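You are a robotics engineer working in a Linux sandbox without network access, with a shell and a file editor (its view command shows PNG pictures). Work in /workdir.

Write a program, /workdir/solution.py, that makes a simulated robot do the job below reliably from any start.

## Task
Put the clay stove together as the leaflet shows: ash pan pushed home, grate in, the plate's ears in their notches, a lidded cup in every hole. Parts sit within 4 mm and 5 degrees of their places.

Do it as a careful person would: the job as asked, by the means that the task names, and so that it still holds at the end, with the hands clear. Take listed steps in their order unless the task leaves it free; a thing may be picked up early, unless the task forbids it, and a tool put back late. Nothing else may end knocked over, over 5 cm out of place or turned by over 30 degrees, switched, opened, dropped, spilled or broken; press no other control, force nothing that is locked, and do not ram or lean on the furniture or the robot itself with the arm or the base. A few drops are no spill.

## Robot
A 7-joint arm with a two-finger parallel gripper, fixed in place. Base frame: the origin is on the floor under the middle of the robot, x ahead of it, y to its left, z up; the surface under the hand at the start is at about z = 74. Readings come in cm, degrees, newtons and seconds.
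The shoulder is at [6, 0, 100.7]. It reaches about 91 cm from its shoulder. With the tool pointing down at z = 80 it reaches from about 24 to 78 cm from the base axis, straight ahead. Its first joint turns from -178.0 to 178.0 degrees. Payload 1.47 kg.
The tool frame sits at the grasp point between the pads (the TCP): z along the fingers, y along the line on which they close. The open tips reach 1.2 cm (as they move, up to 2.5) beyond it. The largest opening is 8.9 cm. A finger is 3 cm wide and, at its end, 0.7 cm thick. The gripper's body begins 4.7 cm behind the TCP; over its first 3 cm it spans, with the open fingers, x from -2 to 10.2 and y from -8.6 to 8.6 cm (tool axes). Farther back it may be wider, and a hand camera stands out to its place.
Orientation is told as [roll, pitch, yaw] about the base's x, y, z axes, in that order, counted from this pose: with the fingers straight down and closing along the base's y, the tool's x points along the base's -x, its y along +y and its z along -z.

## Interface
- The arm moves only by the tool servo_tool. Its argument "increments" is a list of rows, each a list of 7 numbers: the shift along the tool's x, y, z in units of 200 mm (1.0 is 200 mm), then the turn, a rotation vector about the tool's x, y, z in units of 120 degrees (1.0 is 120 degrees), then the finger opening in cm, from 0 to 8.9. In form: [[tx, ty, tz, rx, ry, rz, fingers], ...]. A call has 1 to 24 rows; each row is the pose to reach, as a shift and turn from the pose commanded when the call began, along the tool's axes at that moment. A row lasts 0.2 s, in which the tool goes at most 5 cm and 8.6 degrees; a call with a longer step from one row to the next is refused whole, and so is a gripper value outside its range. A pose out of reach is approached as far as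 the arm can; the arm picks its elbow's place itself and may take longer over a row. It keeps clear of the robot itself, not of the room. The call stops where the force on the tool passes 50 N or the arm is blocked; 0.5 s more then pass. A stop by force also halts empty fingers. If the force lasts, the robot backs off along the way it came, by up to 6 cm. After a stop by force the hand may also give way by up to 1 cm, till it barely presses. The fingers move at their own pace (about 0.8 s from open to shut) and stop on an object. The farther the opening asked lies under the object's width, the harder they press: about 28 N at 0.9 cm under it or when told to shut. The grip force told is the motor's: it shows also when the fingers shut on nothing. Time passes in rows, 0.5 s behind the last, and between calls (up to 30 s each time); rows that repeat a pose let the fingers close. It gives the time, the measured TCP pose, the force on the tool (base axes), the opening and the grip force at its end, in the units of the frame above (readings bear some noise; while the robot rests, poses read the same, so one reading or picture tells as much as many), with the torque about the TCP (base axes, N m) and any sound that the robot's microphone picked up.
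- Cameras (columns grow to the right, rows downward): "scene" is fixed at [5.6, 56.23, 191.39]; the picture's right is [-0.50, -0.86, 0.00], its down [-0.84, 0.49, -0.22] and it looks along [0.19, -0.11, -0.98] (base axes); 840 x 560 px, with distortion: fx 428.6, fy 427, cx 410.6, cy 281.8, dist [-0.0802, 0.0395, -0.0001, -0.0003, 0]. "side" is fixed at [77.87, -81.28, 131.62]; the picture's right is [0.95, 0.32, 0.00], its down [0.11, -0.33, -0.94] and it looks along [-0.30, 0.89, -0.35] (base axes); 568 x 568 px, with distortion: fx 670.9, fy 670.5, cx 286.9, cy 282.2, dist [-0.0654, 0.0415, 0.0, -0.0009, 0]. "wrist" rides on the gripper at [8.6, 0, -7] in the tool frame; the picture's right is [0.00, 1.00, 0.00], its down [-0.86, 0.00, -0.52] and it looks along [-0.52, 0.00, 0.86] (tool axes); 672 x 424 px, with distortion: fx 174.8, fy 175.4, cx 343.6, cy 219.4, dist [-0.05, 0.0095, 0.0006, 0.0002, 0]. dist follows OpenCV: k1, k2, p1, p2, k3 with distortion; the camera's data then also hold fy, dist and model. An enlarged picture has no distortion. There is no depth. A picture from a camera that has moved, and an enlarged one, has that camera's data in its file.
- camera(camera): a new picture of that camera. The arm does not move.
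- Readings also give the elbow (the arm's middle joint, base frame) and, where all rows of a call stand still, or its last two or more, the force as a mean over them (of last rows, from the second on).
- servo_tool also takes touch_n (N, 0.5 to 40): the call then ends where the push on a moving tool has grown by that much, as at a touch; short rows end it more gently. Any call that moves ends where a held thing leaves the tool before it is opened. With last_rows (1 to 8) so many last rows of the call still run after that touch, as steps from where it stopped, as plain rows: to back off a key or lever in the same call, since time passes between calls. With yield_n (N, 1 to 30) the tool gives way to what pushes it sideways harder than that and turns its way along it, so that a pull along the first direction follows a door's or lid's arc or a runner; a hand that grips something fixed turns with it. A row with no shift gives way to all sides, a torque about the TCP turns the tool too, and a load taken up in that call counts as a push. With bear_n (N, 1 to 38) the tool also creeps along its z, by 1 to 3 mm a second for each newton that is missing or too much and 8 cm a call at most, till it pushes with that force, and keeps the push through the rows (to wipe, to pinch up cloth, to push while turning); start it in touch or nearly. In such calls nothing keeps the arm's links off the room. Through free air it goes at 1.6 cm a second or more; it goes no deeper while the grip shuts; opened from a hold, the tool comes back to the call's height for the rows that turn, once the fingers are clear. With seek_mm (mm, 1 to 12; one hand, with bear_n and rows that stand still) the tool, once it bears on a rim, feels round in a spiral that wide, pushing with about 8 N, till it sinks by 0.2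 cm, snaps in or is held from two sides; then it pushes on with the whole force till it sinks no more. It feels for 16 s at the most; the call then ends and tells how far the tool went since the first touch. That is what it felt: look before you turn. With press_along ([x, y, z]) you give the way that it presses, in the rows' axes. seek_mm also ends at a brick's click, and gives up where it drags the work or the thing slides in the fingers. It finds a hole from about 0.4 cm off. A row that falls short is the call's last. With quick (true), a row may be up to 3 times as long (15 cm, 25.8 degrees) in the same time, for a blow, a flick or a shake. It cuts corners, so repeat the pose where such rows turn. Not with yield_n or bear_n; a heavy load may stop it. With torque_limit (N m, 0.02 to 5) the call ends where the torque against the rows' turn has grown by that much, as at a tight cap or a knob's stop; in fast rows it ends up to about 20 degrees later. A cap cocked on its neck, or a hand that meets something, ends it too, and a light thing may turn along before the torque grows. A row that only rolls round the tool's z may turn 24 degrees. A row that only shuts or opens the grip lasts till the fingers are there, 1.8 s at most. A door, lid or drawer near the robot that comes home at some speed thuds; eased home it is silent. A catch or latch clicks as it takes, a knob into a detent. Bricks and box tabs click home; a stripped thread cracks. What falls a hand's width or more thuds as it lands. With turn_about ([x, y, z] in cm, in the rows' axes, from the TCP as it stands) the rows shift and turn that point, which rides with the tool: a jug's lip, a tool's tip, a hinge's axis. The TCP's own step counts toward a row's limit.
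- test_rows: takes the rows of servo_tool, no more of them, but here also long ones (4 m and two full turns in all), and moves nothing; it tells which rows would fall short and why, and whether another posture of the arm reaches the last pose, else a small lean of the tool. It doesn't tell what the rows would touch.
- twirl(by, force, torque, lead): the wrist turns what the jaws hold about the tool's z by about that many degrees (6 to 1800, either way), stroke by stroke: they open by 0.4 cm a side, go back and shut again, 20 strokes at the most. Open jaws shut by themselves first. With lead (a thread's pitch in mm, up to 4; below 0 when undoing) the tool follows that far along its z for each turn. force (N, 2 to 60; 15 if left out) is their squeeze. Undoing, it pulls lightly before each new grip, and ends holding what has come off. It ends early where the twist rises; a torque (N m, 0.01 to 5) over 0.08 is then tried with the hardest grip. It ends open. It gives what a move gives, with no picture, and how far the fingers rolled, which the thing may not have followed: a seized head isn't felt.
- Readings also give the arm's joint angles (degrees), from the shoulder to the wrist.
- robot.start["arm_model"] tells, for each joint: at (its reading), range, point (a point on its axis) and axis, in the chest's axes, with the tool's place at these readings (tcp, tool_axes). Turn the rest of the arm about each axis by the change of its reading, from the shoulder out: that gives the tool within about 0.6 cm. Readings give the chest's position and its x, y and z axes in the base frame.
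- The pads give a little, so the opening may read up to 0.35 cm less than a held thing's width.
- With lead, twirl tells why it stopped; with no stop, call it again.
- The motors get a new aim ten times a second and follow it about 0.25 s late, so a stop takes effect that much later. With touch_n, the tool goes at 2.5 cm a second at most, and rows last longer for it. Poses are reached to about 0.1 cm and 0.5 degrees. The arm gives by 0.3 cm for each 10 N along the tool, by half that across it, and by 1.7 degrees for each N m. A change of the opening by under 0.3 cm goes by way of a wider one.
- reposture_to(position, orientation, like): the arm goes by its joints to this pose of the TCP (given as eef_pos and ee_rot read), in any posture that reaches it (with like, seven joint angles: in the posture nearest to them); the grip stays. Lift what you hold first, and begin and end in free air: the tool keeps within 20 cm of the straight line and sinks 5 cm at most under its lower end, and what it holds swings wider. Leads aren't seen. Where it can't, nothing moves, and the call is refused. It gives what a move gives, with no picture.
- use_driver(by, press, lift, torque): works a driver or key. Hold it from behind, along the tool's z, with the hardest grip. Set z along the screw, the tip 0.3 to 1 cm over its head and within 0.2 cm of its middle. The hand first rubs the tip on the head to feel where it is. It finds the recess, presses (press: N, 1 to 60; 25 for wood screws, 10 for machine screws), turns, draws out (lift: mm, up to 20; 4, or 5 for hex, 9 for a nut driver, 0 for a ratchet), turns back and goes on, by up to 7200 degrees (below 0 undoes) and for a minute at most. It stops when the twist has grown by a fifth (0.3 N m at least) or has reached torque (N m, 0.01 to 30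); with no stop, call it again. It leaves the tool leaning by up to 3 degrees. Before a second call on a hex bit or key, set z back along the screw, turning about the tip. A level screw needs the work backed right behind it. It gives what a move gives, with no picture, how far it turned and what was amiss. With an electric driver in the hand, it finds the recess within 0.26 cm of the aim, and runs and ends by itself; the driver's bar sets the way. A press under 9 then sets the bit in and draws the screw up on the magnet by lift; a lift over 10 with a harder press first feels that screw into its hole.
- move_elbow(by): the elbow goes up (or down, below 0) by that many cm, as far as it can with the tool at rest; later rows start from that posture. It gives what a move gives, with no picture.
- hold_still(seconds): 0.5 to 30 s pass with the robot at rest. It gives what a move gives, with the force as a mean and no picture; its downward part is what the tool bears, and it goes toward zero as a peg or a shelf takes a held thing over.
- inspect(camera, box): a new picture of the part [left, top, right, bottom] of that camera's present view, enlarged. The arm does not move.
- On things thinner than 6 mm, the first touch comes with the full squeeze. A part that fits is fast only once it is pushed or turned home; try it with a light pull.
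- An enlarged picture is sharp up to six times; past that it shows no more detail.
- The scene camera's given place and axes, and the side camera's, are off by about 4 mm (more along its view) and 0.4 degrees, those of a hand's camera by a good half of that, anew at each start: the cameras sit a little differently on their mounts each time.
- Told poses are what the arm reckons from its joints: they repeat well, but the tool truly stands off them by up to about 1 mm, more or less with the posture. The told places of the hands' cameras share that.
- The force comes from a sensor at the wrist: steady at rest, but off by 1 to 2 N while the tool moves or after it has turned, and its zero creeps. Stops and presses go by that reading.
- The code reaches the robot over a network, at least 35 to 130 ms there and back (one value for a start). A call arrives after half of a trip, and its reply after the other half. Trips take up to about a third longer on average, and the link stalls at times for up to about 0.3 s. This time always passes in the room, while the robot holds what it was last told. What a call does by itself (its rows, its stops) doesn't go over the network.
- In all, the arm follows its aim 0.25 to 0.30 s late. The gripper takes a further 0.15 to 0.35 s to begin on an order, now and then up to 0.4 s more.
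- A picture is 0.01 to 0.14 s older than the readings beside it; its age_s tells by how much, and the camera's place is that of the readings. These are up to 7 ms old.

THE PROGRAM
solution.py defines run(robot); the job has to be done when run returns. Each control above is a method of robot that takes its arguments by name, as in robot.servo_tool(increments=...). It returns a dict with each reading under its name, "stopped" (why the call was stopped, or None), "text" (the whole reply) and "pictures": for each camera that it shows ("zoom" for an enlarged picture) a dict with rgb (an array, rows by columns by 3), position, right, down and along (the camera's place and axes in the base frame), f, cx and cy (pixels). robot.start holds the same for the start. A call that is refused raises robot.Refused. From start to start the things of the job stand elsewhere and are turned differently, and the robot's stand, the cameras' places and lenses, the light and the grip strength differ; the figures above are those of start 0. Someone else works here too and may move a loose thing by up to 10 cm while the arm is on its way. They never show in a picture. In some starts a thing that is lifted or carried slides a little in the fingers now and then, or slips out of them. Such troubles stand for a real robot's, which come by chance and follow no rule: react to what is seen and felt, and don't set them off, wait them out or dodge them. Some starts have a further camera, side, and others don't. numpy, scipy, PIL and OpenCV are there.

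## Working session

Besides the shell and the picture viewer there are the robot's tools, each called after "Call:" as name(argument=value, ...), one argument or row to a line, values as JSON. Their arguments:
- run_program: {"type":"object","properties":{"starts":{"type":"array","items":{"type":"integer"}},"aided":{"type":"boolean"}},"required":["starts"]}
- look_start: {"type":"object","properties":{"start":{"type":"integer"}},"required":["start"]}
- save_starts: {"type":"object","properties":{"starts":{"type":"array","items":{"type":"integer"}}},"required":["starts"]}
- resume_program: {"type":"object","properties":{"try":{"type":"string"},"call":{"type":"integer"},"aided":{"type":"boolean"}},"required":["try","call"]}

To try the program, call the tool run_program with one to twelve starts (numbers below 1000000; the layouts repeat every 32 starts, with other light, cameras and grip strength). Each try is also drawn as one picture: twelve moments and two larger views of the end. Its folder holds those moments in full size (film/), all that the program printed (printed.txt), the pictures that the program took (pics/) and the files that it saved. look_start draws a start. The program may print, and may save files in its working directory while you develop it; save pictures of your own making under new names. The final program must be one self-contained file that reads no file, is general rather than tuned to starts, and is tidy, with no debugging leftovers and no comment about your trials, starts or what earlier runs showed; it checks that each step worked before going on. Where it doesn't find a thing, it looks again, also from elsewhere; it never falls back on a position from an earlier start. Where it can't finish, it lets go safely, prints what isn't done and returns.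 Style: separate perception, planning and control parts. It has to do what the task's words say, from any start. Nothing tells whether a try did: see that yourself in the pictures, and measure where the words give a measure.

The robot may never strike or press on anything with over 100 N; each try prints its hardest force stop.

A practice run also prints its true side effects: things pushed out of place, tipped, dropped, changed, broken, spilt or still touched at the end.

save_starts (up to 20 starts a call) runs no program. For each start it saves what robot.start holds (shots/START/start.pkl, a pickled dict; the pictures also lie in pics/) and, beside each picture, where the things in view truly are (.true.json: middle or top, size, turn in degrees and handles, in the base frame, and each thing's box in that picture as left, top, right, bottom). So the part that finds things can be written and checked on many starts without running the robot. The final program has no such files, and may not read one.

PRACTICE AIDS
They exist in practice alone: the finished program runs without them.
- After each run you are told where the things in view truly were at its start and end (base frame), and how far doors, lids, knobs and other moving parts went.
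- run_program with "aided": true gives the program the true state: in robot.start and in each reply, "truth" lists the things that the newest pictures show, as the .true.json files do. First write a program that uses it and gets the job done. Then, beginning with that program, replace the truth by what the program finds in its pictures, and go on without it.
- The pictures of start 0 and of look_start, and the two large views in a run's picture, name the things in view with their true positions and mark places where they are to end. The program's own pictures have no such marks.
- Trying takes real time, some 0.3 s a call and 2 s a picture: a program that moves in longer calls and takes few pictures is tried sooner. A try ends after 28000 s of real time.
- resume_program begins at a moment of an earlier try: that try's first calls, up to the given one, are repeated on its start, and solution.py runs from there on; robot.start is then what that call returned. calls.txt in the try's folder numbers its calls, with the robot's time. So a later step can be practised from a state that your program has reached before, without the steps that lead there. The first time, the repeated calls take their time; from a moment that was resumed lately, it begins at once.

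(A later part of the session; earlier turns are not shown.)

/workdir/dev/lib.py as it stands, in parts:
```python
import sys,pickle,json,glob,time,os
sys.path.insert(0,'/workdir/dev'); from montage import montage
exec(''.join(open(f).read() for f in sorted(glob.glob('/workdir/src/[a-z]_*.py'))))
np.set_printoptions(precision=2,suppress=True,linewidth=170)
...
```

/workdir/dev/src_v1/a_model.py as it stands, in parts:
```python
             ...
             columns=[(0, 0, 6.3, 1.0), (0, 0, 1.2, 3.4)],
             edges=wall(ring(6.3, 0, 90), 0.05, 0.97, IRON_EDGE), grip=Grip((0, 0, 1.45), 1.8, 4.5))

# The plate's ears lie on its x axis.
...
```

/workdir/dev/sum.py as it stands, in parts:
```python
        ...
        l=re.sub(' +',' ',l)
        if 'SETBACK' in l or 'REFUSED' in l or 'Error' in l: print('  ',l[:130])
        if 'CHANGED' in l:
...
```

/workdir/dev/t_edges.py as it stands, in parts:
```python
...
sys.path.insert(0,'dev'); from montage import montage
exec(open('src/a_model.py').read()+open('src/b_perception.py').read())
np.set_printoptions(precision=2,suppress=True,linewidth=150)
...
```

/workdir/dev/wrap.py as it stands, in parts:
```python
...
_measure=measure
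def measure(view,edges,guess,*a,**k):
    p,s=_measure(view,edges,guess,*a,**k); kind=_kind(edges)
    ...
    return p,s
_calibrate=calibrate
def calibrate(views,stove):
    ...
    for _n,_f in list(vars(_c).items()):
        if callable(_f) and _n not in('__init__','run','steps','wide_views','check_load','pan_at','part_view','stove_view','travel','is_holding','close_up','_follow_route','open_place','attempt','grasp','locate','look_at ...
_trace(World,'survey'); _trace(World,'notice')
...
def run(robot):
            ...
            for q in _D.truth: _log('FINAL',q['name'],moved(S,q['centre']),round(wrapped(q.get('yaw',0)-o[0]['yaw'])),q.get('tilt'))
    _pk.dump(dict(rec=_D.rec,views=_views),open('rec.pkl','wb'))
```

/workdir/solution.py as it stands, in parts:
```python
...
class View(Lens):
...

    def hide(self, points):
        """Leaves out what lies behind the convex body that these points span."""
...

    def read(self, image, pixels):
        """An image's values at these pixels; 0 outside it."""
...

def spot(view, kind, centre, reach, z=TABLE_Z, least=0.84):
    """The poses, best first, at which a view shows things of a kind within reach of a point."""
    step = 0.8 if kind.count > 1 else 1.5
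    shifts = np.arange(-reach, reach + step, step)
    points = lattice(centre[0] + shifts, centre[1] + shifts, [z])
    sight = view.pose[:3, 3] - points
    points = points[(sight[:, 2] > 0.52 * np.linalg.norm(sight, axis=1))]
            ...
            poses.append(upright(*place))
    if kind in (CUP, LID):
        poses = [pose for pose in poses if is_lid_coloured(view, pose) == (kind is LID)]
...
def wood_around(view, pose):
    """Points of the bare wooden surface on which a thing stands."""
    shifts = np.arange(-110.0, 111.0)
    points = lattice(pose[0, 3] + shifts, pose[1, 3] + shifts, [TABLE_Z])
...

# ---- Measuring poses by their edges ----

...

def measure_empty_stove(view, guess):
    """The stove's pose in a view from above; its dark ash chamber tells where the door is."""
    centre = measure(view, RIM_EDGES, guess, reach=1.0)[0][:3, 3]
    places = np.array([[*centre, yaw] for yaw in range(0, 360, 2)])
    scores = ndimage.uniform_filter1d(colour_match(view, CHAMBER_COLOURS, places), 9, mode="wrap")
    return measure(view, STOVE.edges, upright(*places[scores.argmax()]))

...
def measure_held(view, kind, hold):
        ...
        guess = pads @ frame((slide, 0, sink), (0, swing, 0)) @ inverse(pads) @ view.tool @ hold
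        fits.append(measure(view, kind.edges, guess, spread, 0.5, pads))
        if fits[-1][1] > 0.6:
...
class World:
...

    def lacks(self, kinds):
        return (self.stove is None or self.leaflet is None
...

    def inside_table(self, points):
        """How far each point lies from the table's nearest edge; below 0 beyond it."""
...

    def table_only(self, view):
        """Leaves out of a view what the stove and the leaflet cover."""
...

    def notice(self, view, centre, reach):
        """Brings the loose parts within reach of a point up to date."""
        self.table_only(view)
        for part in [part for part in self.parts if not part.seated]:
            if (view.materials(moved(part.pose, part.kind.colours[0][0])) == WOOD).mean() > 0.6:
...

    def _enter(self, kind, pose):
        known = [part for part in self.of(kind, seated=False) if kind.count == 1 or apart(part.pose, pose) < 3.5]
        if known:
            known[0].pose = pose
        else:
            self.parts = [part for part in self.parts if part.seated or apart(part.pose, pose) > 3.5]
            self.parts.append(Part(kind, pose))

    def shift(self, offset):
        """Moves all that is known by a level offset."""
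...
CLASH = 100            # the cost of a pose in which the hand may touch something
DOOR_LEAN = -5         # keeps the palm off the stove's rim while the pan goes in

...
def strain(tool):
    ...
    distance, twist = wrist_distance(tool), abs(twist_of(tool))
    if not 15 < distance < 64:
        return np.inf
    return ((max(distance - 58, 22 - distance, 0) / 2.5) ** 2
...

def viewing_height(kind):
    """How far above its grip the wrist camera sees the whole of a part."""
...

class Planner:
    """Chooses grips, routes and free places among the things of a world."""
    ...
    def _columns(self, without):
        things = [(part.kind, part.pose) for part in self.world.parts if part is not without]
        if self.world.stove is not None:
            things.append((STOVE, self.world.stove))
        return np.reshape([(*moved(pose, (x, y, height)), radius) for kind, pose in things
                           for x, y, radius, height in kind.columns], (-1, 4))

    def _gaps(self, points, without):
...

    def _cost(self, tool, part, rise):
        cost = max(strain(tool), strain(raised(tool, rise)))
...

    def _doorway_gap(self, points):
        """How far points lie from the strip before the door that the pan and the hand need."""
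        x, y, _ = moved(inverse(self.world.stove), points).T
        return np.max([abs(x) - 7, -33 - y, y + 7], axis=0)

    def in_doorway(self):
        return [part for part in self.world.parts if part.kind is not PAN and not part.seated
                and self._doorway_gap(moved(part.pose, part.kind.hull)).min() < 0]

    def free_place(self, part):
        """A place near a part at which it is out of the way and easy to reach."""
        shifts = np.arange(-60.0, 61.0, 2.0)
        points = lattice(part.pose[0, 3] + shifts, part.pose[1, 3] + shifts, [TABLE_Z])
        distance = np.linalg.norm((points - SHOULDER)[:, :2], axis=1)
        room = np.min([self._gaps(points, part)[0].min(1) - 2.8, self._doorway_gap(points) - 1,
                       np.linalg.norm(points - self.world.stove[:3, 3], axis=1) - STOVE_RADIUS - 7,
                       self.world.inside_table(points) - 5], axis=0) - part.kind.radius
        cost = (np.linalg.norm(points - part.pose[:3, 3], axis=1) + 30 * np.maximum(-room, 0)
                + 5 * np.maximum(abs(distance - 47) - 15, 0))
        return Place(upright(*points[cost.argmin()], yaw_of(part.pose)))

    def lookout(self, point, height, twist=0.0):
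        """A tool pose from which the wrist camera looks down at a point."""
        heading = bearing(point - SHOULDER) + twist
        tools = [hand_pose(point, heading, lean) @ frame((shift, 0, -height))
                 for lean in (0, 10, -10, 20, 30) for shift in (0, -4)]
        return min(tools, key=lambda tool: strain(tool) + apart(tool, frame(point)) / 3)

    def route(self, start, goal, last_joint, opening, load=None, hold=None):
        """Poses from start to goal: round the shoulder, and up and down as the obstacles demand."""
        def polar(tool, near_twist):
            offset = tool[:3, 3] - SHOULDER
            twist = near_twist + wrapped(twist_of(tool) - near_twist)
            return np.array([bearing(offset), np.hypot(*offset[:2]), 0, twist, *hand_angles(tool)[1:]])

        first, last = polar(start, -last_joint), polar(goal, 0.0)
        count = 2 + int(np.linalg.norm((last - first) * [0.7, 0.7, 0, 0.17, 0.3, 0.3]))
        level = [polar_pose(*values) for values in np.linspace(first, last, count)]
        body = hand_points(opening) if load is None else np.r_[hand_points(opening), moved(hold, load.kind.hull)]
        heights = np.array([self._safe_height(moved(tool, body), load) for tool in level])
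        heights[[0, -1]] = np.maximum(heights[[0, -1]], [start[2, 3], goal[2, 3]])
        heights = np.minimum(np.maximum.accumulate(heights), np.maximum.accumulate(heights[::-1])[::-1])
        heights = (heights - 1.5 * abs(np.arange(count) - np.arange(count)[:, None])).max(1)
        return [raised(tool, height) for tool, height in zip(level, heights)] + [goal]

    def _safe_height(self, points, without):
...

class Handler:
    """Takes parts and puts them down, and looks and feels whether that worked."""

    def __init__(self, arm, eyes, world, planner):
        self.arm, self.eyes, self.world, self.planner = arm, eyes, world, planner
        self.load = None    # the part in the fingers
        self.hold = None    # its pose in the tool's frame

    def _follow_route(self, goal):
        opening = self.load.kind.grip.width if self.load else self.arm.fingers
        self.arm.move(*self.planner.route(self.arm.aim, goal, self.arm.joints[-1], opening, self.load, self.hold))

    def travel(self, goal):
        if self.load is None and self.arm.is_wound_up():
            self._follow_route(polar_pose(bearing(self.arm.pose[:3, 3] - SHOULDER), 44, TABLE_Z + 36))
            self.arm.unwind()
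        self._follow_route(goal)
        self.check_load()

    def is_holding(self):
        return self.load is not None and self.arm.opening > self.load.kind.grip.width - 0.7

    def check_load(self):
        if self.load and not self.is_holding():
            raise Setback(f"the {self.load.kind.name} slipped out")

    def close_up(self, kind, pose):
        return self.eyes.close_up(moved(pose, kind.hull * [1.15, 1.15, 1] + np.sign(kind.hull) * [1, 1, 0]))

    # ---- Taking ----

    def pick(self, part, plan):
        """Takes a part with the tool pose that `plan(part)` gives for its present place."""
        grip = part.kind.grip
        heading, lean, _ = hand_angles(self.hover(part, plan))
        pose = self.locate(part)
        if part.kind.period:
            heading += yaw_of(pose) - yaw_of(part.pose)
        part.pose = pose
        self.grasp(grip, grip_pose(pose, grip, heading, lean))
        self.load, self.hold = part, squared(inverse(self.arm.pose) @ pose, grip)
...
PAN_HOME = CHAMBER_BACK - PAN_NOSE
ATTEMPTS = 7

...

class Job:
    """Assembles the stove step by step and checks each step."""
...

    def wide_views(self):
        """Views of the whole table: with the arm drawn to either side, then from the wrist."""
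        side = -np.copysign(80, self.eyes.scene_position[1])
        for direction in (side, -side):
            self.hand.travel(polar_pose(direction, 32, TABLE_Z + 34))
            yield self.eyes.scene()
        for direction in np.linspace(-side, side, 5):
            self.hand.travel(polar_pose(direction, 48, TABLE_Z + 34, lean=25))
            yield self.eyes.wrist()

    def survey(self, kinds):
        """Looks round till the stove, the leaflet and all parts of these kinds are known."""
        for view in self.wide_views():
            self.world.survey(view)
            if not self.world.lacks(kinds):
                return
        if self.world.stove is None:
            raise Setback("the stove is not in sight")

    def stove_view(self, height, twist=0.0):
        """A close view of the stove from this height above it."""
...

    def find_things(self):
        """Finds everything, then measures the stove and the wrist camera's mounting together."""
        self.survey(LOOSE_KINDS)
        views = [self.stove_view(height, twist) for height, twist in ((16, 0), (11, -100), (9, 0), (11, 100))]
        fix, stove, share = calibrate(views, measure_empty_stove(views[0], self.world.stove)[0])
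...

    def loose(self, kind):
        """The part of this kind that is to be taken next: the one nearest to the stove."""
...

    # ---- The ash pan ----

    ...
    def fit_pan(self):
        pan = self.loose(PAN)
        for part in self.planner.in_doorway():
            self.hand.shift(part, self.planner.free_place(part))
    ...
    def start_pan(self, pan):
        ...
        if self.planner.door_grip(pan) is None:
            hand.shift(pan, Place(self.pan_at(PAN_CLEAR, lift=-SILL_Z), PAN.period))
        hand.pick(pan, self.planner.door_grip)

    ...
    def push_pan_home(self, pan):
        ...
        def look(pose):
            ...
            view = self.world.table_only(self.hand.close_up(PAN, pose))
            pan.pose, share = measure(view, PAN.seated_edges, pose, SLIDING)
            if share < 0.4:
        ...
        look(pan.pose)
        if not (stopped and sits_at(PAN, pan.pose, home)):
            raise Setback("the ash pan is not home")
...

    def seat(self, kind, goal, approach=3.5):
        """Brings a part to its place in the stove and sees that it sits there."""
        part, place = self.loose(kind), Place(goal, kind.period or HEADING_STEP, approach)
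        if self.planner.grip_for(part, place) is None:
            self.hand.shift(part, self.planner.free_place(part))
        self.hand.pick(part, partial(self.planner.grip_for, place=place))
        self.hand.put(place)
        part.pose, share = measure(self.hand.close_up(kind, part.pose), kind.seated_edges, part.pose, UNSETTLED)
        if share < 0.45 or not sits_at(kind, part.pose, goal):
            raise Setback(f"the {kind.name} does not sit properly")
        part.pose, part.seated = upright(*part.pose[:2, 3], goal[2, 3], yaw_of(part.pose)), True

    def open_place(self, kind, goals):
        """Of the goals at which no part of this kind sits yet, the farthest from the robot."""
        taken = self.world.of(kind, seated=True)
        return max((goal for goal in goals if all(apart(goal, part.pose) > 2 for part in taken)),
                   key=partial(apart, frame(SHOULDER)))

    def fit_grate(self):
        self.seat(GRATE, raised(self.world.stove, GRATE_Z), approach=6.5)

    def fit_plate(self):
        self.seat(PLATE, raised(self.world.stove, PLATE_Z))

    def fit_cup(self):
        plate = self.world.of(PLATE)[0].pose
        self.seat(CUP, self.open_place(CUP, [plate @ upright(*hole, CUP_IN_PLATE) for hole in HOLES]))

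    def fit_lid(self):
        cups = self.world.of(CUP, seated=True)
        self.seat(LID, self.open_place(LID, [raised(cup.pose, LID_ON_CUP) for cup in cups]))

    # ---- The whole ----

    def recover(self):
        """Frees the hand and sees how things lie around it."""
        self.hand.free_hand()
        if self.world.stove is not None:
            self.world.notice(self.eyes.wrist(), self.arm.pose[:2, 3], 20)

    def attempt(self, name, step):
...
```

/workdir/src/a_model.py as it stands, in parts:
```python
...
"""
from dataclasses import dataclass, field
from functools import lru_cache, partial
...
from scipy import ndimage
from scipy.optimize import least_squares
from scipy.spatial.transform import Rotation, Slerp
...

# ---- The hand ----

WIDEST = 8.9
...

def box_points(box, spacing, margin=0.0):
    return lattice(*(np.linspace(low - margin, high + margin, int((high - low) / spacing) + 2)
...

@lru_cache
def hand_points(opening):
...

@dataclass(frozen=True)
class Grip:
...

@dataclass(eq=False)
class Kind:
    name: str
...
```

View /workdir/view/m.jpg

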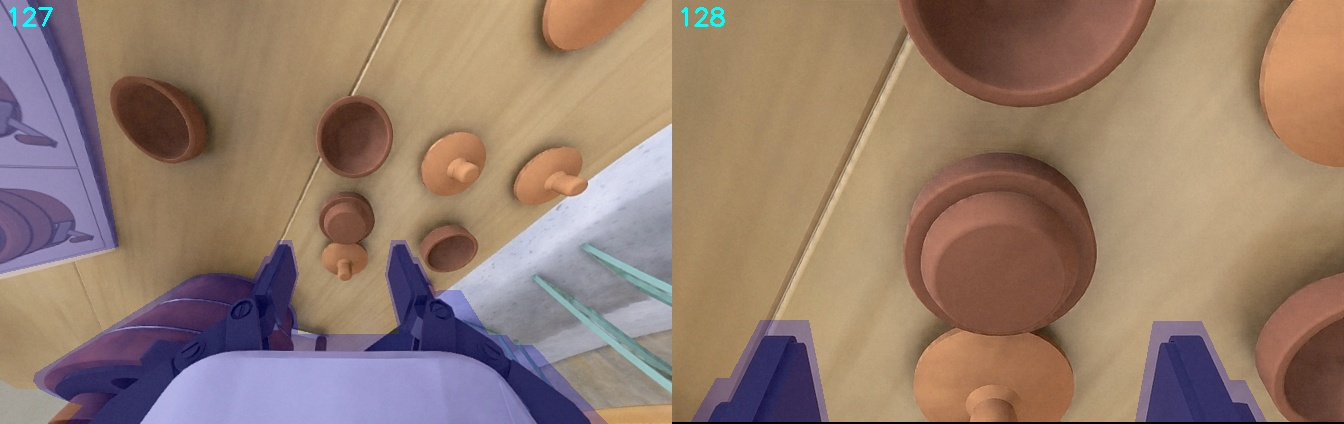

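```bash
cd /workdir; cat > dev/ed.py <<'E'
def sub(f,a,b):
    f='/workdir/src/'+{'A':'a_model','B':'b_perception','C':'c_planning','D':'d_control','E':'e_job'}[f]+'.py' if len(f)==1 else f
    s=open(f).read(); assert s.count(a)==1,(f,s.count(a),a); open(f,'w').write(s.replace(a,b))
def span(f,a,b,new):
    """replace from marker a up to (not including) marker b (None: end)"""
    f='/workdir/src/'+{'A':'a_model','B':'b_perception','C':'c_planning','D':'d_control','E':'e_job'}[f]+'.py' if len(f)==1 else f
    s=open(f).read(); assert s.count(a)==1,(f,s.count(a),a); i=s.index(a); j=len(s) if b is None else s.index(b,i+1); open(f,'w').write(s[:i]+new+s[j:])
E
python3 - <<'E'
import sys; sys.path.insert(0,'/workdir/dev'); from ed import *
# ---------- shapes
sub('A','from scipy.optimize import least_squares','from scipy.optimize import differential_evolution, least_squares')
sub('A','''# ---- The hand ----
''','''def level_grid(centre, reach, step):
    """A square of points round a centre and at its height."""
    shifts = np.arange(-reach, reach + step / 2, step)
    return (lattice(shifts, shifts, [0]) + centre).reshape(len(shifts), -1, 3)


def box_points(box, spacing, margin=0.0):
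    return lattice(*(np.linspace(low - margin, high + margin, int((high - low) / spacing) + 2)
                     for low, high in box))


def lathed(*profile, centre=(0, 0)):
    """Points of a round body with these (radius, height) corners."""
    return np.vstack([ring(radius, z, int(12 + 3 * radius), centre) for radius, z in profile])


# ---- The hand ----
''')
s=open('/workdir/src/a_model.py').read(); i=s.rindex('def box_points'); j=s.index('@lru_cache'); open('/workdir/src/a_model.py','w').write(s[:i]+s[j:])
span('A','@dataclass(eq=False)\nclass Kind','# The stove\'s door faces','''@dataclass(eq=False)
class Kind:
    name: str
    colours: list                     # (points, the materials that a picture shows there)
    count: int = 1
    period: int = 0                   # the turn after which it looks the same; 0 if it is round
    material: int = CLAY
    solids: list = None               # the corners of the convex bodies that make it up
    columns: list = None              # (x, y, radius, height): they enclose it as an obstacle
    edges: np.ndarray = None
    seated_edges: np.ndarray = None   # the edges that show once it is in the stove
    grip: Grip = None

    @property
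    def corners(self):
        return np.vstack(self.solids)

    @property
    def radius(self):
        return np.linalg.norm(self.corners[:, :2], axis=1).max()


@dataclass(eq=False)
class Part:
    kind: Kind
    pose: np.ndarray
    seated: bool = False
    astray: bool = False    # it is not known to stand upright on the table
    tries: int = 0


''')
sub('A','from dataclasses import dataclass, field','from dataclasses import dataclass')
sub('A','PAN = Kind("ash pan", period=360,','PAN = Kind("ash pan", period=360, material=ANY - WOOD,')
sub('A','''           columns=([(x, y, 2.3''','''           solids=[box_points(((-3.7, 3.7), (-2.7, PAN_NOSE), (0, 2.15)), 3.0),
                   box_points(((-0.8, 0.8), (PAN_KNOB, -2.7), (0, 0.25)), 3.0),
                   lathed((0.9, 0), (0.9, 3.2), centre=(0, PAN_KNOB))],
           columns=([(x, y, 2.3''')
sub('A','''GRATE_EDGES = wall(ring(6.3, 0, 90), 0.05, 0.97, IRON_EDGE)
GRATE = Kind("grate",''','''GRATE = Kind("grate", material=BLACK | GREY,''')
sub('A','''             columns=[(0, 0, 6.3''','''             solids=[lathed((6.3, 0), (6.3, 1.0)), lathed((0.9, 1.0), (0.9, 3.4))],
             columns=[(0, 0, 6.3''')
sub('A','edges=GRATE_EDGES, seated_edges=GRATE_EDGES, grip','''edges=wall(ring(6.3, 0, 90), 0.05, 0.97, IRON_EDGE),
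             seated_edges=edge(ring(6.3, 0.98, 90), ALWAYS, HOLE_EDGE), grip''')
sub('A','PLATE = Kind("mould plate", period=180,','PLATE = Kind("mould plate", period=180, material=BLACK | GREY,')
sub('A','''             columns=[(0, 0, 10.5''','''             solids=[lathed((10.5, 0), (10.5, PLATE_THICKNESS)), lathed((1.1, 1.0), (1.1, 4.4)),
                     box_points(((-13.1, 13.1), (-2.5, 2.5), (0, PLATE_THICKNESS)), 6.0)],
             columns=[(0, 0, 10.5''')
span('A','CUP_EDGES = ','CUP = Kind','''MOUTH_EDGES = edge(ring(2.34, 2.39, 48, span=(360, 0)), ALWAYS, LIT_EDGE)
CUP_EDGES = np.r_[wall(ring(2.68, 0, 60), 1.03, 2.36, CLAY_EDGE), MOUTH_EDGES]
''')
sub('A','''           columns=[(0, 0, 2.7,''','''           solids=[lathed((2.7, 1.0), (2.7, CUP_HEIGHT)), lathed((1.7, 0), (2.15, 1.0))],
           columns=[(0, 0, 2.7,''')
sub('A','''           columns=[(0, 0, 2.65''','''           solids=[lathed((2.65, 0.65), (2.65, 0.97)), lathed((1.9, 0), (2.2, 0.65), (2.6, 1.0), (0.9, 1.45)),
                   lathed((0.75, 1.4), (0.75, 3.35))],
           columns=[(0, 0, 2.65''')
sub('A','LOOSE_KINDS = (PAN, GRATE, PLATE, CUP, LID)','''SMALL_KINDS = (CUP, LID)
LOOSE_KINDS = (PAN, GRATE, PLATE, *SMALL_KINDS)''')
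sub('A','''    @property
    def radius(self):''','''    @property
    def middle(self):
        """The middle of its main body."""
        return self.solids[0].mean(0)

    @property
    def radius(self):''')

# ---------- perception
span('B','    def hide(self','    def read(','''    def covered_by(self, points):
        """The pixels that the convex body spanned by these points covers."""
        corners = cv2.convexHull(self.project(points).round().astype(np.int32))
        return cv2.fillConvexPoly(np.zeros_like(self.clear), corners, 1) > 0

    def hide(self, points):
        self.clear[self.covered_by(points)] = 0

''')
sub('B','''    shifts = np.arange(-reach, reach + step, step)
    points = lattice(centre[0] + shifts, centre[1] + shifts, [z])
''','''    points = level_grid((*centre[:2], TABLE_Z), reach, step).reshape(-1, 3)
''')
sub('B','def spot(view, kind, centre, reach, z=TABLE_Z, least=0.84)','def spot(view, kind, centre, reach, least=0.84)')
sub('B','step = 0.8 if kind.count > 1 else 1.5','step = 0.8 if kind in SMALL_KINDS else 1.5')
sub('B','if kind in (CUP, LID):','if kind in SMALL_KINDS:')
span('B','    shifts = np.arange(-110.0','# ---- Measuring poses','''    points = level_grid(pose[:3, 3], 110, 1.0)
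    labels = ndimage.label(ndimage.binary_opening(view.materials(points) == WOOD, np.ones((3, 3))))[0]
    near = labels[(labels > 0) & (np.linalg.norm(points - pose[:3, 3], axis=2) < 24)]
    return points[np.isin(labels, near)]


def patches(view, kind, centre, reach):
    """The middles, largest first, of patches that may be parts of a kind lying at a centre's height."""
    step = 0.3
    points = level_grid(centre, reach, step)
    labels, count = ndimage.label(ndimage.binary_opening(view.materials(points) & kind.material, np.ones((4, 4))))
    sizes = np.bincount(labels.ravel()) * (step / kind.radius) ** 2
    return [points[labels == label].mean(0) for label in np.argsort(-sizes) if label and 0.4 < sizes[label] < 7]


# ---- Finding how a fallen part lies ----


def fit_silhouette(views, kind, centre, heights):
    """The pose near a point that best explains a part's silhouettes, and the share of them it explains.

    The part's lowest point lies between the two `heights`.
    """
    step, slack = kind.radius / 25, 2 + kind.radius / 3
    points = level_grid(centre, 2 * kind.radius + slack, step)
    votes = [np.where(seen & kind.material, 1.0, -1.0 * (seen > 0))
             for seen in (view.materials(points) for view in views)]
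    corners, middle = kind.corners, kind.middle

    def pose_for(values):
        x, y, bottom, tilt, direction, yaw = values
        pose = upright(x, y, 0, direction) @ frame(turn=(0, tilt, 0)) @ upright(0, 0, 0, yaw - direction)
        pose = pose @ frame(-middle)
        return raised(pose, bottom - moved(pose, corners)[:, 2].min())

    def votes_under(pose):
        for view, vote in zip(views, votes):
            eye, shadow = view.pose[:3, 3], np.zeros(vote.shape, np.uint8)
            for solid in kind.solids:
                rays = moved(pose, solid) - eye
                cells = (eye + rays * (centre[2] - eye[2]) / rays[:, 2:] - points[0, 0]) / step
                cv2.fillConvexPoly(shadow, cv2.convexHull(np.int32(cells[:, 1::-1].round())), 1)
            yield vote[shadow > 0]

    bounds = [(centre[0] - slack, centre[0] + slack), (centre[1] - slack, centre[1] + slack), heights]
    fits = [differential_evolution(lambda values: -sum(vote.sum() for vote in votes_under(pose_for(values))),
                                   bounds + [tilts, (0, 400), (0, kind.period)],
                                   popsize=10, maxiter=50, tol=0.003, polish=False, seed=0)
            for tilts in ([(0, 60), (60, 120), (120, 180)] if kind in SMALL_KINDS else [(0, 15), (0, 50)])]
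    pose = pose_for(min(fits, key=lambda fit: fit.fun).x)
    under = np.concatenate(list(votes_under(pose)))
    return pose, (under > 0).sum() / max((under != 0).sum(), 0.35 * len(under), 1)


def right_way_round(views, pose):
    """A cup has nearly the same silhouettes either way up; whether its mouth shows decides."""
    flipped = pose @ frame(CUP.middle, (180, 0, 0)) @ frame(-CUP.middle)
    mouth_up, mouth_down = sorted((pose, flipped), key=tilt_of)
    if tilt_of(mouth_up) > 50:
        return pose
    mouth_up = measure(views, CUP_EDGES, mouth_up, UNSETTLED)[0]
    return mouth_up if measure(views, MOUTH_EDGES, mouth_up, [0.03] * 6, 0.15)[1] > 0.5 else mouth_down


''')
span('B','def measure(view,','def measure_empty_stove','''def measure(views, edges, guess, spread=STANDING, reach=0.5, pivot=None):
    """The pose of a part near `guess`, and the share of its edges that bear it out.

    `spread` is the likely shift and turn in the axes of `pivot`, or else of the part.
    """
    pivot = guess if pivot is None else pivot
    befores, after = [inverse(view.pose) @ pivot for view in views], inverse(pivot) @ guess
    change, share = fit_edges(views, edges, lambda v: [before @ frame(v[:3], v[3:]) @ after for before in befores],
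                              spread, reach)
    return pivot @ frame(change[:3], change[3:]) @ after, share


''')
sub('B','measure(view, RIM_EDGES','measure([view], RIM_EDGES'); sub('B','measure(view, STOVE.edges','measure([view], STOVE.edges'); sub('B','measure(view, kind.edges, guess','measure([view], kind.edges, guess')
span('B','    def table_only','    def notice','''    def is_on_stove(self, pose):
        return pose[2, 3] > TABLE_Z + 4 and apart(pose, self.stove) < STOVE_RADIUS

    def _stove_body(self):
        return moved(self.stove, lathed((STOVE_RADIUS + 0.4, STOVE_HEIGHT), (9.2, 0)))

    def table_only(self, view):
        """Leaves out of a view what the stove and the leaflet cover."""
        view.hide(self._stove_body())
        if self.leaflet is not None:
            view.hide(moved(self.leaflet, on_leaflet(np.linspace(-21, 21, 9), np.linspace(0, 29.7, 7))))
        return view

    def strays_only(self, view, kind, on_stove):
        """Leaves out of a view the known things that could be taken for a stray part, or hide one."""
        if not on_stove:
            self.table_only(view)
        elif kind in SMALL_KINDS:
            plate = view.covered_by(moved(self.stove, lathed((10.3, STOVE_HEIGHT))))
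            view.clear[view.covered_by(self._stove_body()) & ~plate] = 0
        for part in self.parts:
            if not part.astray and (part.kind in SMALL_KINDS or not (on_stove and part.seated)):
                for solid in part.kind.solids:
                    view.hide(moved(part.pose, solid + 0.3 * unit(solid - solid.mean(0))))
        return view

''')
sub('B','''        for part in [part for part in self.parts if not part.seated]:''','''        for part in self.standing():''')
span('B','    def _enter','    def shift','''    def _enter(self, kind, pose):
        near = [part for part in self.parts if not part.seated and not self.is_on_stove(part.pose)
                and (apart(part.pose, pose) < 3.5 or part.kind is kind and kind.count == 1)]
        if not any(part.astray for part in near):
            known = next((part for part in near if part.kind is kind), Part(kind, pose))
            known.pose = pose
            self.parts = [part for part in self.parts if part not in near] + [known]

''')
sub('B','''    def lacks(self''','''    def standing(self):
        """The parts that stand upright on the table."""
        return [part for part in self.parts if not (part.seated or part.astray)]

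    def lacks(self''')

# ---------- planning
sub('C','''DOOR_LEAN = -5 ''','''RIGHTING_LEANS = (-35, -28, -20, -10, 0, 10, 20, 30, 40, 50, 58)
LEAN_RANGE = (-44, 70)  # within it the hand clears the table while it holds a part on edge
DOOR_LEAN = -5 ''')
sub('C','''    if not 15 < distance < 64:
        return np.inf''','''    outward = tool[:2, 2] @ unit(tool[:2, 3] - SHOULDER[:2])
    if not 15 < distance < 64 or outward > 0.7:     # pointing far outward brings the wrist near the table
        return np.inf''')
sub('C','''def viewing_height''','''def righting_lean(hold):
    """The hand's lean that brings a held part most nearly upright, and the part's tilt then."""
    wanted = np.degrees(np.arctan2(hold[0, 2], -hold[2, 2]))
    lean = np.clip(wanted, *LEAN_RANGE)
    return lean, abs(wanted - lean)


def stray_grip(part):
    """How to hold a stray part: as usual if it is about upright, else across its widest rim."""
    if tilt_of(part.pose) < 35 or part.kind not in SMALL_KINDS:
        return part.kind.grip
    point = moved(part.pose, part.kind.middle)
    point[2] = max(point[2] - 1.4, moved(part.pose, part.kind.corners)[:, 2].min() + 0.25)
    return Grip(tuple(moved(inverse(part.pose), point)), 2 * part.kind.radius, CUP.grip.opening)


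def viewing_height''')
span('C','@dataclass\nclass Place','class Planner','')
sub('C','''        things = [(part.kind, part.pose) for part in self.world.parts if part is not without]
        if self.world.stove is not None:
            things.append((STOVE, self.world.stove))
        return np.reshape([(*moved(pose, (x, y, height)), radius) for kind, pose in things
                           for x, y, radius, height in kind.columns], (-1, 4))
''','''        """The obstacles as upright columns: (x, y, top, radius)."""
        parts = [part for part in self.world.parts if part is not without]
        if self.world.stove is not None:
            parts.append(Part(STOVE, self.world.stove))
        columns = [(*moved(part.pose, (x, y, height)), radius)
                   for part in parts for x, y, radius, height in part.kind.columns]
        columns += [(*moved(raised(part.pose, 4), part.kind.middle), part.kind.radius)
                    for part in parts if part.astray]
        return np.reshape(columns, (-1, 4))
''')
span('C','    def _cost(self','    def _doorway_gap','''    def _cost(self, tool, part, opening=None):
        """How awkward and cramped a pose is in which the hand takes or leaves a part."""
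        cost = max(strain(tool), strain(raised(tool, viewing_height(part.kind))))
        if np.isfinite(cost):
            gap = self.clearance(moved(tool, hand_points(opening or part.kind.grip.opening)), part)
            cost += 4 * max(1.8 - gap, 0) ** 2 + (CLASH if gap < 0.2 else 0)
        return cost

    def _options(self, part, pose, lean):
        """The (cost, heading in the part's frame, tool pose) of each way to grip a part at a pose."""
        turns = (-90, 90) if part.kind is PAN else range(0, 360, HEADING_STEP)
        tools = [grip_pose(pose, part.kind.grip, yaw_of(pose) + turn, lean) for turn in turns]
        return [(self._cost(tool, part), turn, tool) for turn, tool in zip(turns, tools)]

    def grip_for(self, part, goal=None):
        """The best tool pose to take a part, and to bring it to a goal; None if one grip won't do."""
        best, least = None, np.inf
        for lean in LEANS:
            if abs(lean) / 8 < least:
                picks = self._options(part, part.pose, lean)
                pairs = zip(picks, picks) if goal is None else product(
                    picks, [put for put in self._options(part, goal, lean) if put[0] < CLASH])
                for pick, put in pairs:
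                    cost = pick[0] + put[0] + abs(lean) / 8 + abs(twist_of(pick[2]) - twist_of(put[2])) / 360
                    if cost < least and (pick[1] - put[1]) % (part.kind.period or HEADING_STEP) == 0:
                        best, least = pick[2], cost
        return best

    def door_grip(self, pan):
        """The tool pose to take the pan for the door, with the camera over its handle; or None."""
        tool = grip_pose(pan.pose, PAN.grip, yaw_of(pan.pose) - 90, DOOR_LEAN)
        return tool if self._cost(tool, pan) < CLASH else None

    def righting_grip(self, part, grip):
        """The tool pose to take a stray part, leaning so that it can then be turned upright; or None."""
        def cost(tool):
            hold = inverse(tool) @ part.pose
            return (self._cost(tool, part, grip.opening) + 150 * hold[1, 2] ** 2
                    + (righting_lean(hold)[1] / 15) ** 2 + abs(hand_angles(tool)[1]) / 20)

        if part.kind is PAN:
            headings = yaw_of(part.pose) + np.array([-90, 90])
        else:
            headings = bearing(part.pose[:3, 2]) + np.arange(0, 360, HEADING_STEP)
        leans = RIGHTING_LEANS if part.kind in SMALL_KINDS else LEANS
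        tool = min((grip_pose(part.pose, grip, *angles) for angles in product(headings, leans)), key=cost)
        return tool if np.isfinite(cost(tool)) else None

    def turned_for(self, part, hold, goal, tool):
        """Of the turns in which a held part fits its goal, the one that the hand gets to most easily."""
        def cost(pose):
            release = pose @ inverse(hold)
            return self._cost(release, part) + abs(twist_of(release) - twist_of(tool)) / 360

        yaws = range(0, 360, part.kind.period or HEADING_STEP)
        return min((goal @ upright(0, 0, 0, yaw) for yaw in yaws), key=cost)

''')
span('C','    def in_doorway','    def route','''    def in_doorway(self):
        return [part for part in self.world.standing() if part.kind is not PAN
                and self._doorway_gap(moved(part.pose, part.kind.corners)).min() < 0]

    def _free_points(self, part):
        """Points of the table, best first, at which a part is out of the way and easy to reach."""
        points = level_grid((*part.pose[:2, 3], TABLE_Z), 60, 2.0).reshape(-1, 3)
        distance = np.linalg.norm((points - SHOULDER)[:, :2], axis=1)
        room = np.min([self._gaps(points, part)[0].min(1) - 2.8, self._doorway_gap(points) - 1,
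                       np.linalg.norm(points - self.world.stove[:3, 3], axis=1) - STOVE_RADIUS - 7,
                       self.world.inside_table(points) - 5], axis=0) - part.kind.radius - 6 * part.astray
        cost = (np.linalg.norm(points - part.pose[:3, 3], axis=1) + 30 * np.maximum(-room, 0)
                + 5 * np.maximum(abs(distance - 47) - 15 + 6 * part.astray, 0))
        return points[np.argsort(cost)]

    def set_down_pose(self, part, hold):
        """The tool pose that sets a held part, as upright as can be, on a free place of the table."""
        lean, tilt = righting_lean(hold)
        choices = []
        for point in self._free_points(part)[:200]:
            for twist in (-90, 90) if abs(lean) > max(LEANS) + 5 else (0, -45, 45, -90, 90):
                tool = hand_pose((0, 0, 0), bearing(point - SHOULDER) + twist, lean)
                bottom = (*moved(tool @ hold, part.kind.middle)[:2], moved(tool @ hold, part.kind.corners)[:, 2].min())
                tool = frame(point - bottom) @ tool
                choices.append((self._cost(tool, part, WIDEST if tilt else None), tool))
            if min(cost for cost, _ in choices) < 5:
                break
        return min(choices, key=lambda choice: choice[0])[1]

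    def lookout(self, point, height, twist=0.0, lean=0):
        """A tool pose from which the wrist camera looks at a point, if it can with this lean."""
        heading = bearing(point - SHOULDER) + twist
        tools = []
        for more, shift in product((0, 10, -10, 20, 30, 45), (0, -4)):
            tool = hand_pose(point, heading, lean + more) @ frame((shift, 0, -height))
            tool = raised(tool, max(self._safe_height(moved(tool, hand_points(WIDEST)), None), 0))
            tools.append((strain(tool) + abs(more) / 12 + abs(shift) / 3, tool))
        return min(tools, key=lambda choice: choice[0])[1]

''')
sub('C','load.kind.hull','load.kind.corners')

# ---------- control
span('D','class Handler',None,'''class Handler:
    """Takes parts and puts them down, and looks and feels whether that worked."""

    def __init__(self, arm, eyes, world, planner):
        self.arm, self.eyes, self.world, self.planner = arm, eyes, world, planner
        self.load = None    # the part in the fingers
        self.grip = None    # how it is held
        self.hold = None    # its pose in the tool's frame

    # ---- Moving and looking ----

    def _follow_route(self, goal):
        opening = self.grip.width if self.load else self.arm.fingers
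        self.arm.move(*self.planner.route(self.arm.aim, goal, self.arm.joints[-1], opening, self.load, self.hold))

    def travel(self, goal):
        if self.load is None and self.arm.is_wound_up():
            self._follow_route(polar_pose(bearing(self.arm.pose[:3, 3] - SHOULDER), 44, TABLE_Z + 36))
            self.arm.unwind()
        self._follow_route(goal)
        self.check_load()

    def look_at(self, point, radius, height, twist=0.0, lean=0):
        """Goes to a lookout and gives a close view of what lies within a radius of a point."""
        self.arm.fingers = WIDEST
        self.travel(self.planner.lookout(point, height, twist, lean))
        return self.eyes.close_up(point + ring(radius, 0))

    def close_up(self, kind, pose):
        return self.eyes.close_up(moved(pose, kind.corners * [1.15, 1.15, 1] + np.sign(kind.corners) * [1, 1, 0]))

    def is_holding(self):
        return self.load is not None and self.arm.opening > self.grip.width - 0.7

    def check_load(self):
        if self.load and not self.is_holding():
            raise Setback(f"the {self.load.kind.name} slipped out")

    def look_at_load(self):
        """Sees how the load lies in the fingers."""
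        self.check_load()
        kind = self.load.kind
        hold, share = measure_held(self.close_up(kind, self.arm.pose @ self.hold), kind, self.hold)
        if share > 0.4:
            self.hold = hold

    # ---- Taking ----

    def pick(self, part, plan):
        """Takes a standing part with the tool pose that `plan(part)` gives for its present place."""
        kind = part.kind
        heading, lean, _ = hand_angles(self._hover(part, plan))
        view = self.world.table_only(self.close_up(kind, part.pose))
        pose, share = measure([view], kind.edges, part.pose, STANDING, 0.7)
        if share < (0.6 if kind in SMALL_KINDS else 0.45):
            part.astray = True
            raise Setback(f"the {kind.name} does not stand as expected")
        heading += wrapped(yaw_of(pose) - yaw_of(part.pose), kind.period or 1)
        part.pose = pose
        self._grasp(part, kind.grip, grip_pose(pose, kind.grip, heading, lean))

    def _hover(self, part, plan):
        """Brings the hand over a part, following it if it has been moved; gives the pose to grip it."""
        self.arm.fingers = part.kind.grip.opening
        for _ in range(4):
            tool, expected = plan(part), part.pose
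            if tool is None:
                raise Setback(f"the {part.kind.name} is out of reach")
            self.travel(raised(tool, viewing_height(part.kind)))
            self.world.notice(self.eyes.wrist(), expected[:2, 3], 20)
            if part not in self.world.parts:
                break
            turn = wrapped(yaw_of(part.pose) - yaw_of(expected), part.kind.period or 1)
            if apart(part.pose, expected) < 2.0 and abs(turn) < 10:
                return frame(part.pose[:3, 3], (0, 0, turn)) @ frame(-expected[:3, 3]) @ tool
        raise Setback(f"the {part.kind.name} is no longer where it was")

    def _grasp(self, part, grip, tool):
        """Comes down round a part and closes the fingers on it."""
        self.arm.move(raised(tool, 3.6), stride=2.0)
        if self.arm.feel(tool, 6) and self.arm.pose[2, 3] > tool[2, 3] + 0.4:
            raise Setback("the fingers met something on the way down")
        self.arm.grip(grip.width - 1.3)
        if abs(self.arm.opening - grip.width) > 0.5:
            raise Setback(f"the fingers did not close on the {part.kind.name}")
        self.load, self.grip, self.hold = part, grip, squared(inverse(self.arm.pose) @ part.pose, grip)
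        self._draw_clear()

    def _draw_clear(self):
        """Draws the load out from under the stove's rim, if it lies there."""
        pose, centre = self.arm.aim @ self.hold, self.world.stove[:3, 3]
        nearest = np.linalg.norm((moved(pose, self.load.kind.corners) - centre)[:, :2], axis=1).min()
        if pose[2, 3] < TABLE_Z + 5 and nearest < STOVE_RADIUS + 0.4 and not self.world.is_on_stove(pose):
            outward = unit((pose[:3, 3] - centre) * [1, 1, 0]) * (STOVE_RADIUS + 0.8 - nearest)
            if self.arm.feel(frame(outward + [0, 0, 0.2]) @ self.arm.aim, 12):
                raise Setback(f"the {self.load.kind.name} is caught under the stove")

    # ---- Putting ----

    def insert(self, goal, approach):
        """Carries the load to `approach` above a goal, lowers it till it rests there, and lets go."""
        goal = self.planner.turned_for(self.load, self.hold, goal, self.arm.aim)
        self.travel(raised(goal @ inverse(self.hold), approach))
        for nudge in [(0, 0, 0), (0, 0, 0), *ring(0.25, 0, 4)]:
            self.look_at_load()
            release = frame(nudge) @ goal @ inverse(self.hold)
            self.arm.move(raised(release, approach))
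            touched = (self.arm.feel(raised(release, 1.3), 4)
                       or self.arm.feel(raised(release, -0.8), 8, stride=0.18))
            self.check_load()
            if not touched:
                raise Setback(f"nothing bears the {self.load.kind.name}")
            if self.arm.pose[2, 3] - release[2, 3] < 0.35:
                self.let_go()
                return
            self.arm.move(raised(release, approach), stride=1.0)
        raise Setback(f"the {self.load.kind.name} did not go down")

    def set_down(self, release=None):
        """Puts the load on the table: with this tool pose, or else on a free place."""
        part = self.load
        part.pose = self.arm.pose @ self.hold
        if release is None:
            release = self.planner.set_down_pose(part, self.hold)
        self.travel(raised(release, CARRY_HEIGHT))
        if not self.arm.feel(raised(release, 0.8), 4):
            self.arm.feel(raised(release, -1.0), 3, stride=0.2)
        self.check_load()
        self.let_go()
        part.pose = upright(*moved(part.pose, (0, 0, 1))[:2], TABLE_Z, yaw_of(part.pose))
        part.astray = False

    def let_go(self):
        """Opens the fingers and rises to where the part is in full view."""
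        part, self.load = self.load, None
        part.pose = self.arm.pose @ self.hold
        self.arm.grip(self.grip.opening if tilt_of(part.pose) < 20 else WIDEST)
        self.arm.move(raised(self.arm.aim, viewing_height(part.kind)), stride=2.0)

    def free_hand(self):
        """Sets down what the fingers still hold, or else opens them and lifts the hand."""
        if self.is_holding():
            self._draw_clear()
            self.set_down()
            return
        if self.load:
            self.world.parts.remove(self.load)
            self.load = None
        self.arm.grip(max(self.arm.fingers, self.arm.opening + 1.3))
        self.arm.move(raised(self.arm.aim, np.clip(TABLE_Z + 30 - self.arm.aim[2, 3], 0, 6)), stride=1.5)

    # ---- Parts that have fallen ----

    def examine(self, part):
        """Looks at a stray part from three sides to see how it lies; tells whether it is there."""
        kind, on_stove = part.kind, self.world.is_on_stove(part.pose)
        centre = moved(part.pose, kind.middle)
        views = [self.world.strays_only(self.look_at(centre, kind.radius + 5, 15, twist, -22), kind, on_stove)
                 for twist in (-110, 0, 110)]
        lowest = TABLE_Z + on_stove * (GRATE_Z if kind is GRATE else PLATE_Z)
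        pose, share = fit_silhouette(views, kind, centre, (lowest, lowest + (5.5 if on_stove else 2.5)))
        part.pose = right_way_round(views, pose) if kind is CUP else pose
        if kind is not CUP and tilt_of(pose) < 35:
            pose, agreement = measure(views, kind.edges, pose, UNSETTLED, 0.8)
            if agreement > 0.45:
                part.pose, share = pose, 1.0
        return share > 0.75

    def rescue(self, part):
        """Stands a stray part upright on the table."""
        if not self.examine(part):
            self.world.parts.remove(part)
        elif tilt_of(part.pose) < 2 and abs(part.pose[2, 3] - TABLE_Z) < 0.2 and part.tries < 2:
            part.pose, part.astray = upright(*part.pose[:2, 3], TABLE_Z, yaw_of(part.pose)), False
        else:
            grip = stray_grip(part)
            tool = self.planner.righting_grip(part, grip)
            if tool is None:
                raise Setback(f"the {part.kind.name} has fallen out of reach")
            self.arm.fingers = grip.opening
            self.travel(raised(tool, 6))
            self._grasp(part, grip, tool)
            self.set_down()
''')

# ---------- job
span('E','ATTEMPTS = 7','class Job','''

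def sits_at(kind, pose, goal, slack=0.38):
    """Whether a part, as measured, is as near to its place as one that is properly seated."""
    shift = moved(pose, kind.middle) - moved(goal, kind.middle)
    turn = wrapped(yaw_of(pose) - yaw_of(goal), kind.period or 1)
    return (np.hypot(*shift[:2]) < slack and abs(shift[2]) < 0.5 and abs(turn) < 3.5
            and tilt_of(pose) < (4.0 if kind is LID else 2.5))


''')
span('E','    def wide_views','    def find_things','''    def wide_views(self):
        """Views of the whole table: with the arm drawn to either side, then from the wrist."""
        side = -np.copysign(80, self.eyes.scene_position[1])
        self.arm.fingers = WIDEST
        for direction in (side, -side):
            self.hand.travel(polar_pose(direction, 32, TABLE_Z + 34))
            yield self.eyes.scene()
        if self.world.stove is not None:
            for point in moved(self.world.stove, ring(STOVE_RADIUS + 7, 0, 5)):
                self.hand.travel(self.planner.lookout(point, 20))
                yield self.eyes.wrist()
        for direction in np.linspace(-side, side, 5):
            self.hand.travel(polar_pose(direction, 48, TABLE_Z + 34, lean=25))
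            yield self.eyes.wrist()

    def stove_view(self, height, twist=0.0):
        top = moved(self.world.stove, (0, 0, STOVE_HEIGHT))
        return self.hand.look_at(top, STOVE_RADIUS + 2.5, height, twist)

''')
sub('E','''        self.survey(LOOSE_KINDS)
''','''        for view in self.wide_views():
            self.world.survey(view)
            if self.world.is_complete():
                break
        if self.world.stove is None:
            raise Setback("the stove is not in sight")
''')
span('B','    def lacks(self','    def inside_table','''    def lacks(self, kind):
        return len(self.of(kind)) < kind.count

    def is_complete(self):
        return not (self.stove is None or self.leaflet is None or any(map(self.lacks, LOOSE_KINDS)))

''')
span('E','    def loose(self','    # ---- The ash pan','''    def suspects(self, kind):
        """Points at which a missing part may lie: first on the stove, then on the table."""
        world = self.world
        if kind is not PAN:
            centre = moved(world.stove, (0, 0, 3 + (GRATE_Z if kind is GRATE else PLATE_Z)))
            points = patches(world.strays_only(self.stove_view(16), kind, True), kind, centre, 24)
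            yield from (point for point in points if world.is_on_stove(frame(point)))
        for view in self.wide_views():
            world.survey(view)
            if not world.lacks(kind):
                return
            points = patches(world.strays_only(view, kind, False), kind, moved(world.stove, (0, 0, 1.5)), 85)
            yield from [point for point in points if world.inside_table(point) > 0][:2]

    def search(self, kind):
        """Looks for missing parts of a kind, and stands up those that have fallen."""
        for point in self.suspects(kind):
            self.world.parts.append(Part(kind, frame(point - kind.middle), astray=True))
            self.hand.rescue(self.world.parts[-1])
            if not self.world.lacks(kind):
                return

    def loose(self, kind):
        """The part of this kind that is to be taken next: the one nearest to the stove."""
        for part in [part for part in self.world.parts if part.astray and (part.kind is kind or part.tries < 3)]:
            part.tries += 1
            self.hand.rescue(part)
        if self.world.lacks(kind):
            self.search(kind)
        parts = self.world.of(kind, seated=False)
        if not parts:
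            raise Setback(f"no loose {kind.name} is in sight")
        return min(parts, key=lambda part: apart(part.pose, self.world.stove))

''')
span('E','        for part in self.planner.in_doorway','        x, y, _ = moved','''        while self.planner.in_doorway():
            self.hand.pick(self.planner.in_doorway()[0], self.planner.grip_for)
            self.hand.set_down()
''')
sub('E','''            hand.shift(pan, Place(self.pan_at(PAN_CLEAR, lift=-SILL_Z), PAN.period))
''','''            before_door = self.pan_at(PAN_CLEAR, lift=-SILL_Z)
            hand.pick(pan, partial(self.planner.grip_for, goal=before_door))
            hand.set_down(before_door @ inverse(hand.hold))
''')
sub('E','measure(view, PAN.seated_edges','measure([view], PAN.seated_edges')
sub('E','if not (stopped and sits_at(PAN, pan.pose, home)):','if not (stopped and short < 0.3 and sits_at(PAN, pan.pose, home, slack=0.5)):')
span('E','    def seat(self',None,'''    def seat(self, kind, goal, approach=3.5):
        """Brings a part to its place in the stove and sees that it sits there."""
        part = self.loose(kind)
        if self.planner.grip_for(part, goal) is None:
            self.hand.pick(part, self.planner.grip_for)
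            self.hand.set_down()
        self.hand.pick(part, partial(self.planner.grip_for, goal=goal))
        self.hand.insert(goal, approach)
        if not self.confirm(part, goal, [self.hand.close_up(kind, part.pose)]):
            raise Setback(f"the {kind.name} does not sit properly")

    @staticmethod
    def confirm(part, goal, views, slack=0.38):
        """Measures a part in the stove and notes whether it sits at its goal."""
        part.pose, share = measure(views, part.kind.seated_edges, part.pose, UNSETTLED)
        part.seated = share > 0.45 and sits_at(part.kind, part.pose, goal, slack)
        part.astray = not part.seated
        if part.seated:
            part.pose = upright(*part.pose[:2, 3], goal[2, 3], yaw_of(part.pose))
        return part.seated

    def seat_all(self, kind, goals):
        """Fills these places, the farthest first, then looks them all over from two sides."""
        for goal in sorted(goals, key=partial(apart, frame(SHOULDER)), reverse=True):
            if all(apart(goal, part.pose) > 2 for part in self.world.of(kind, seated=True)):
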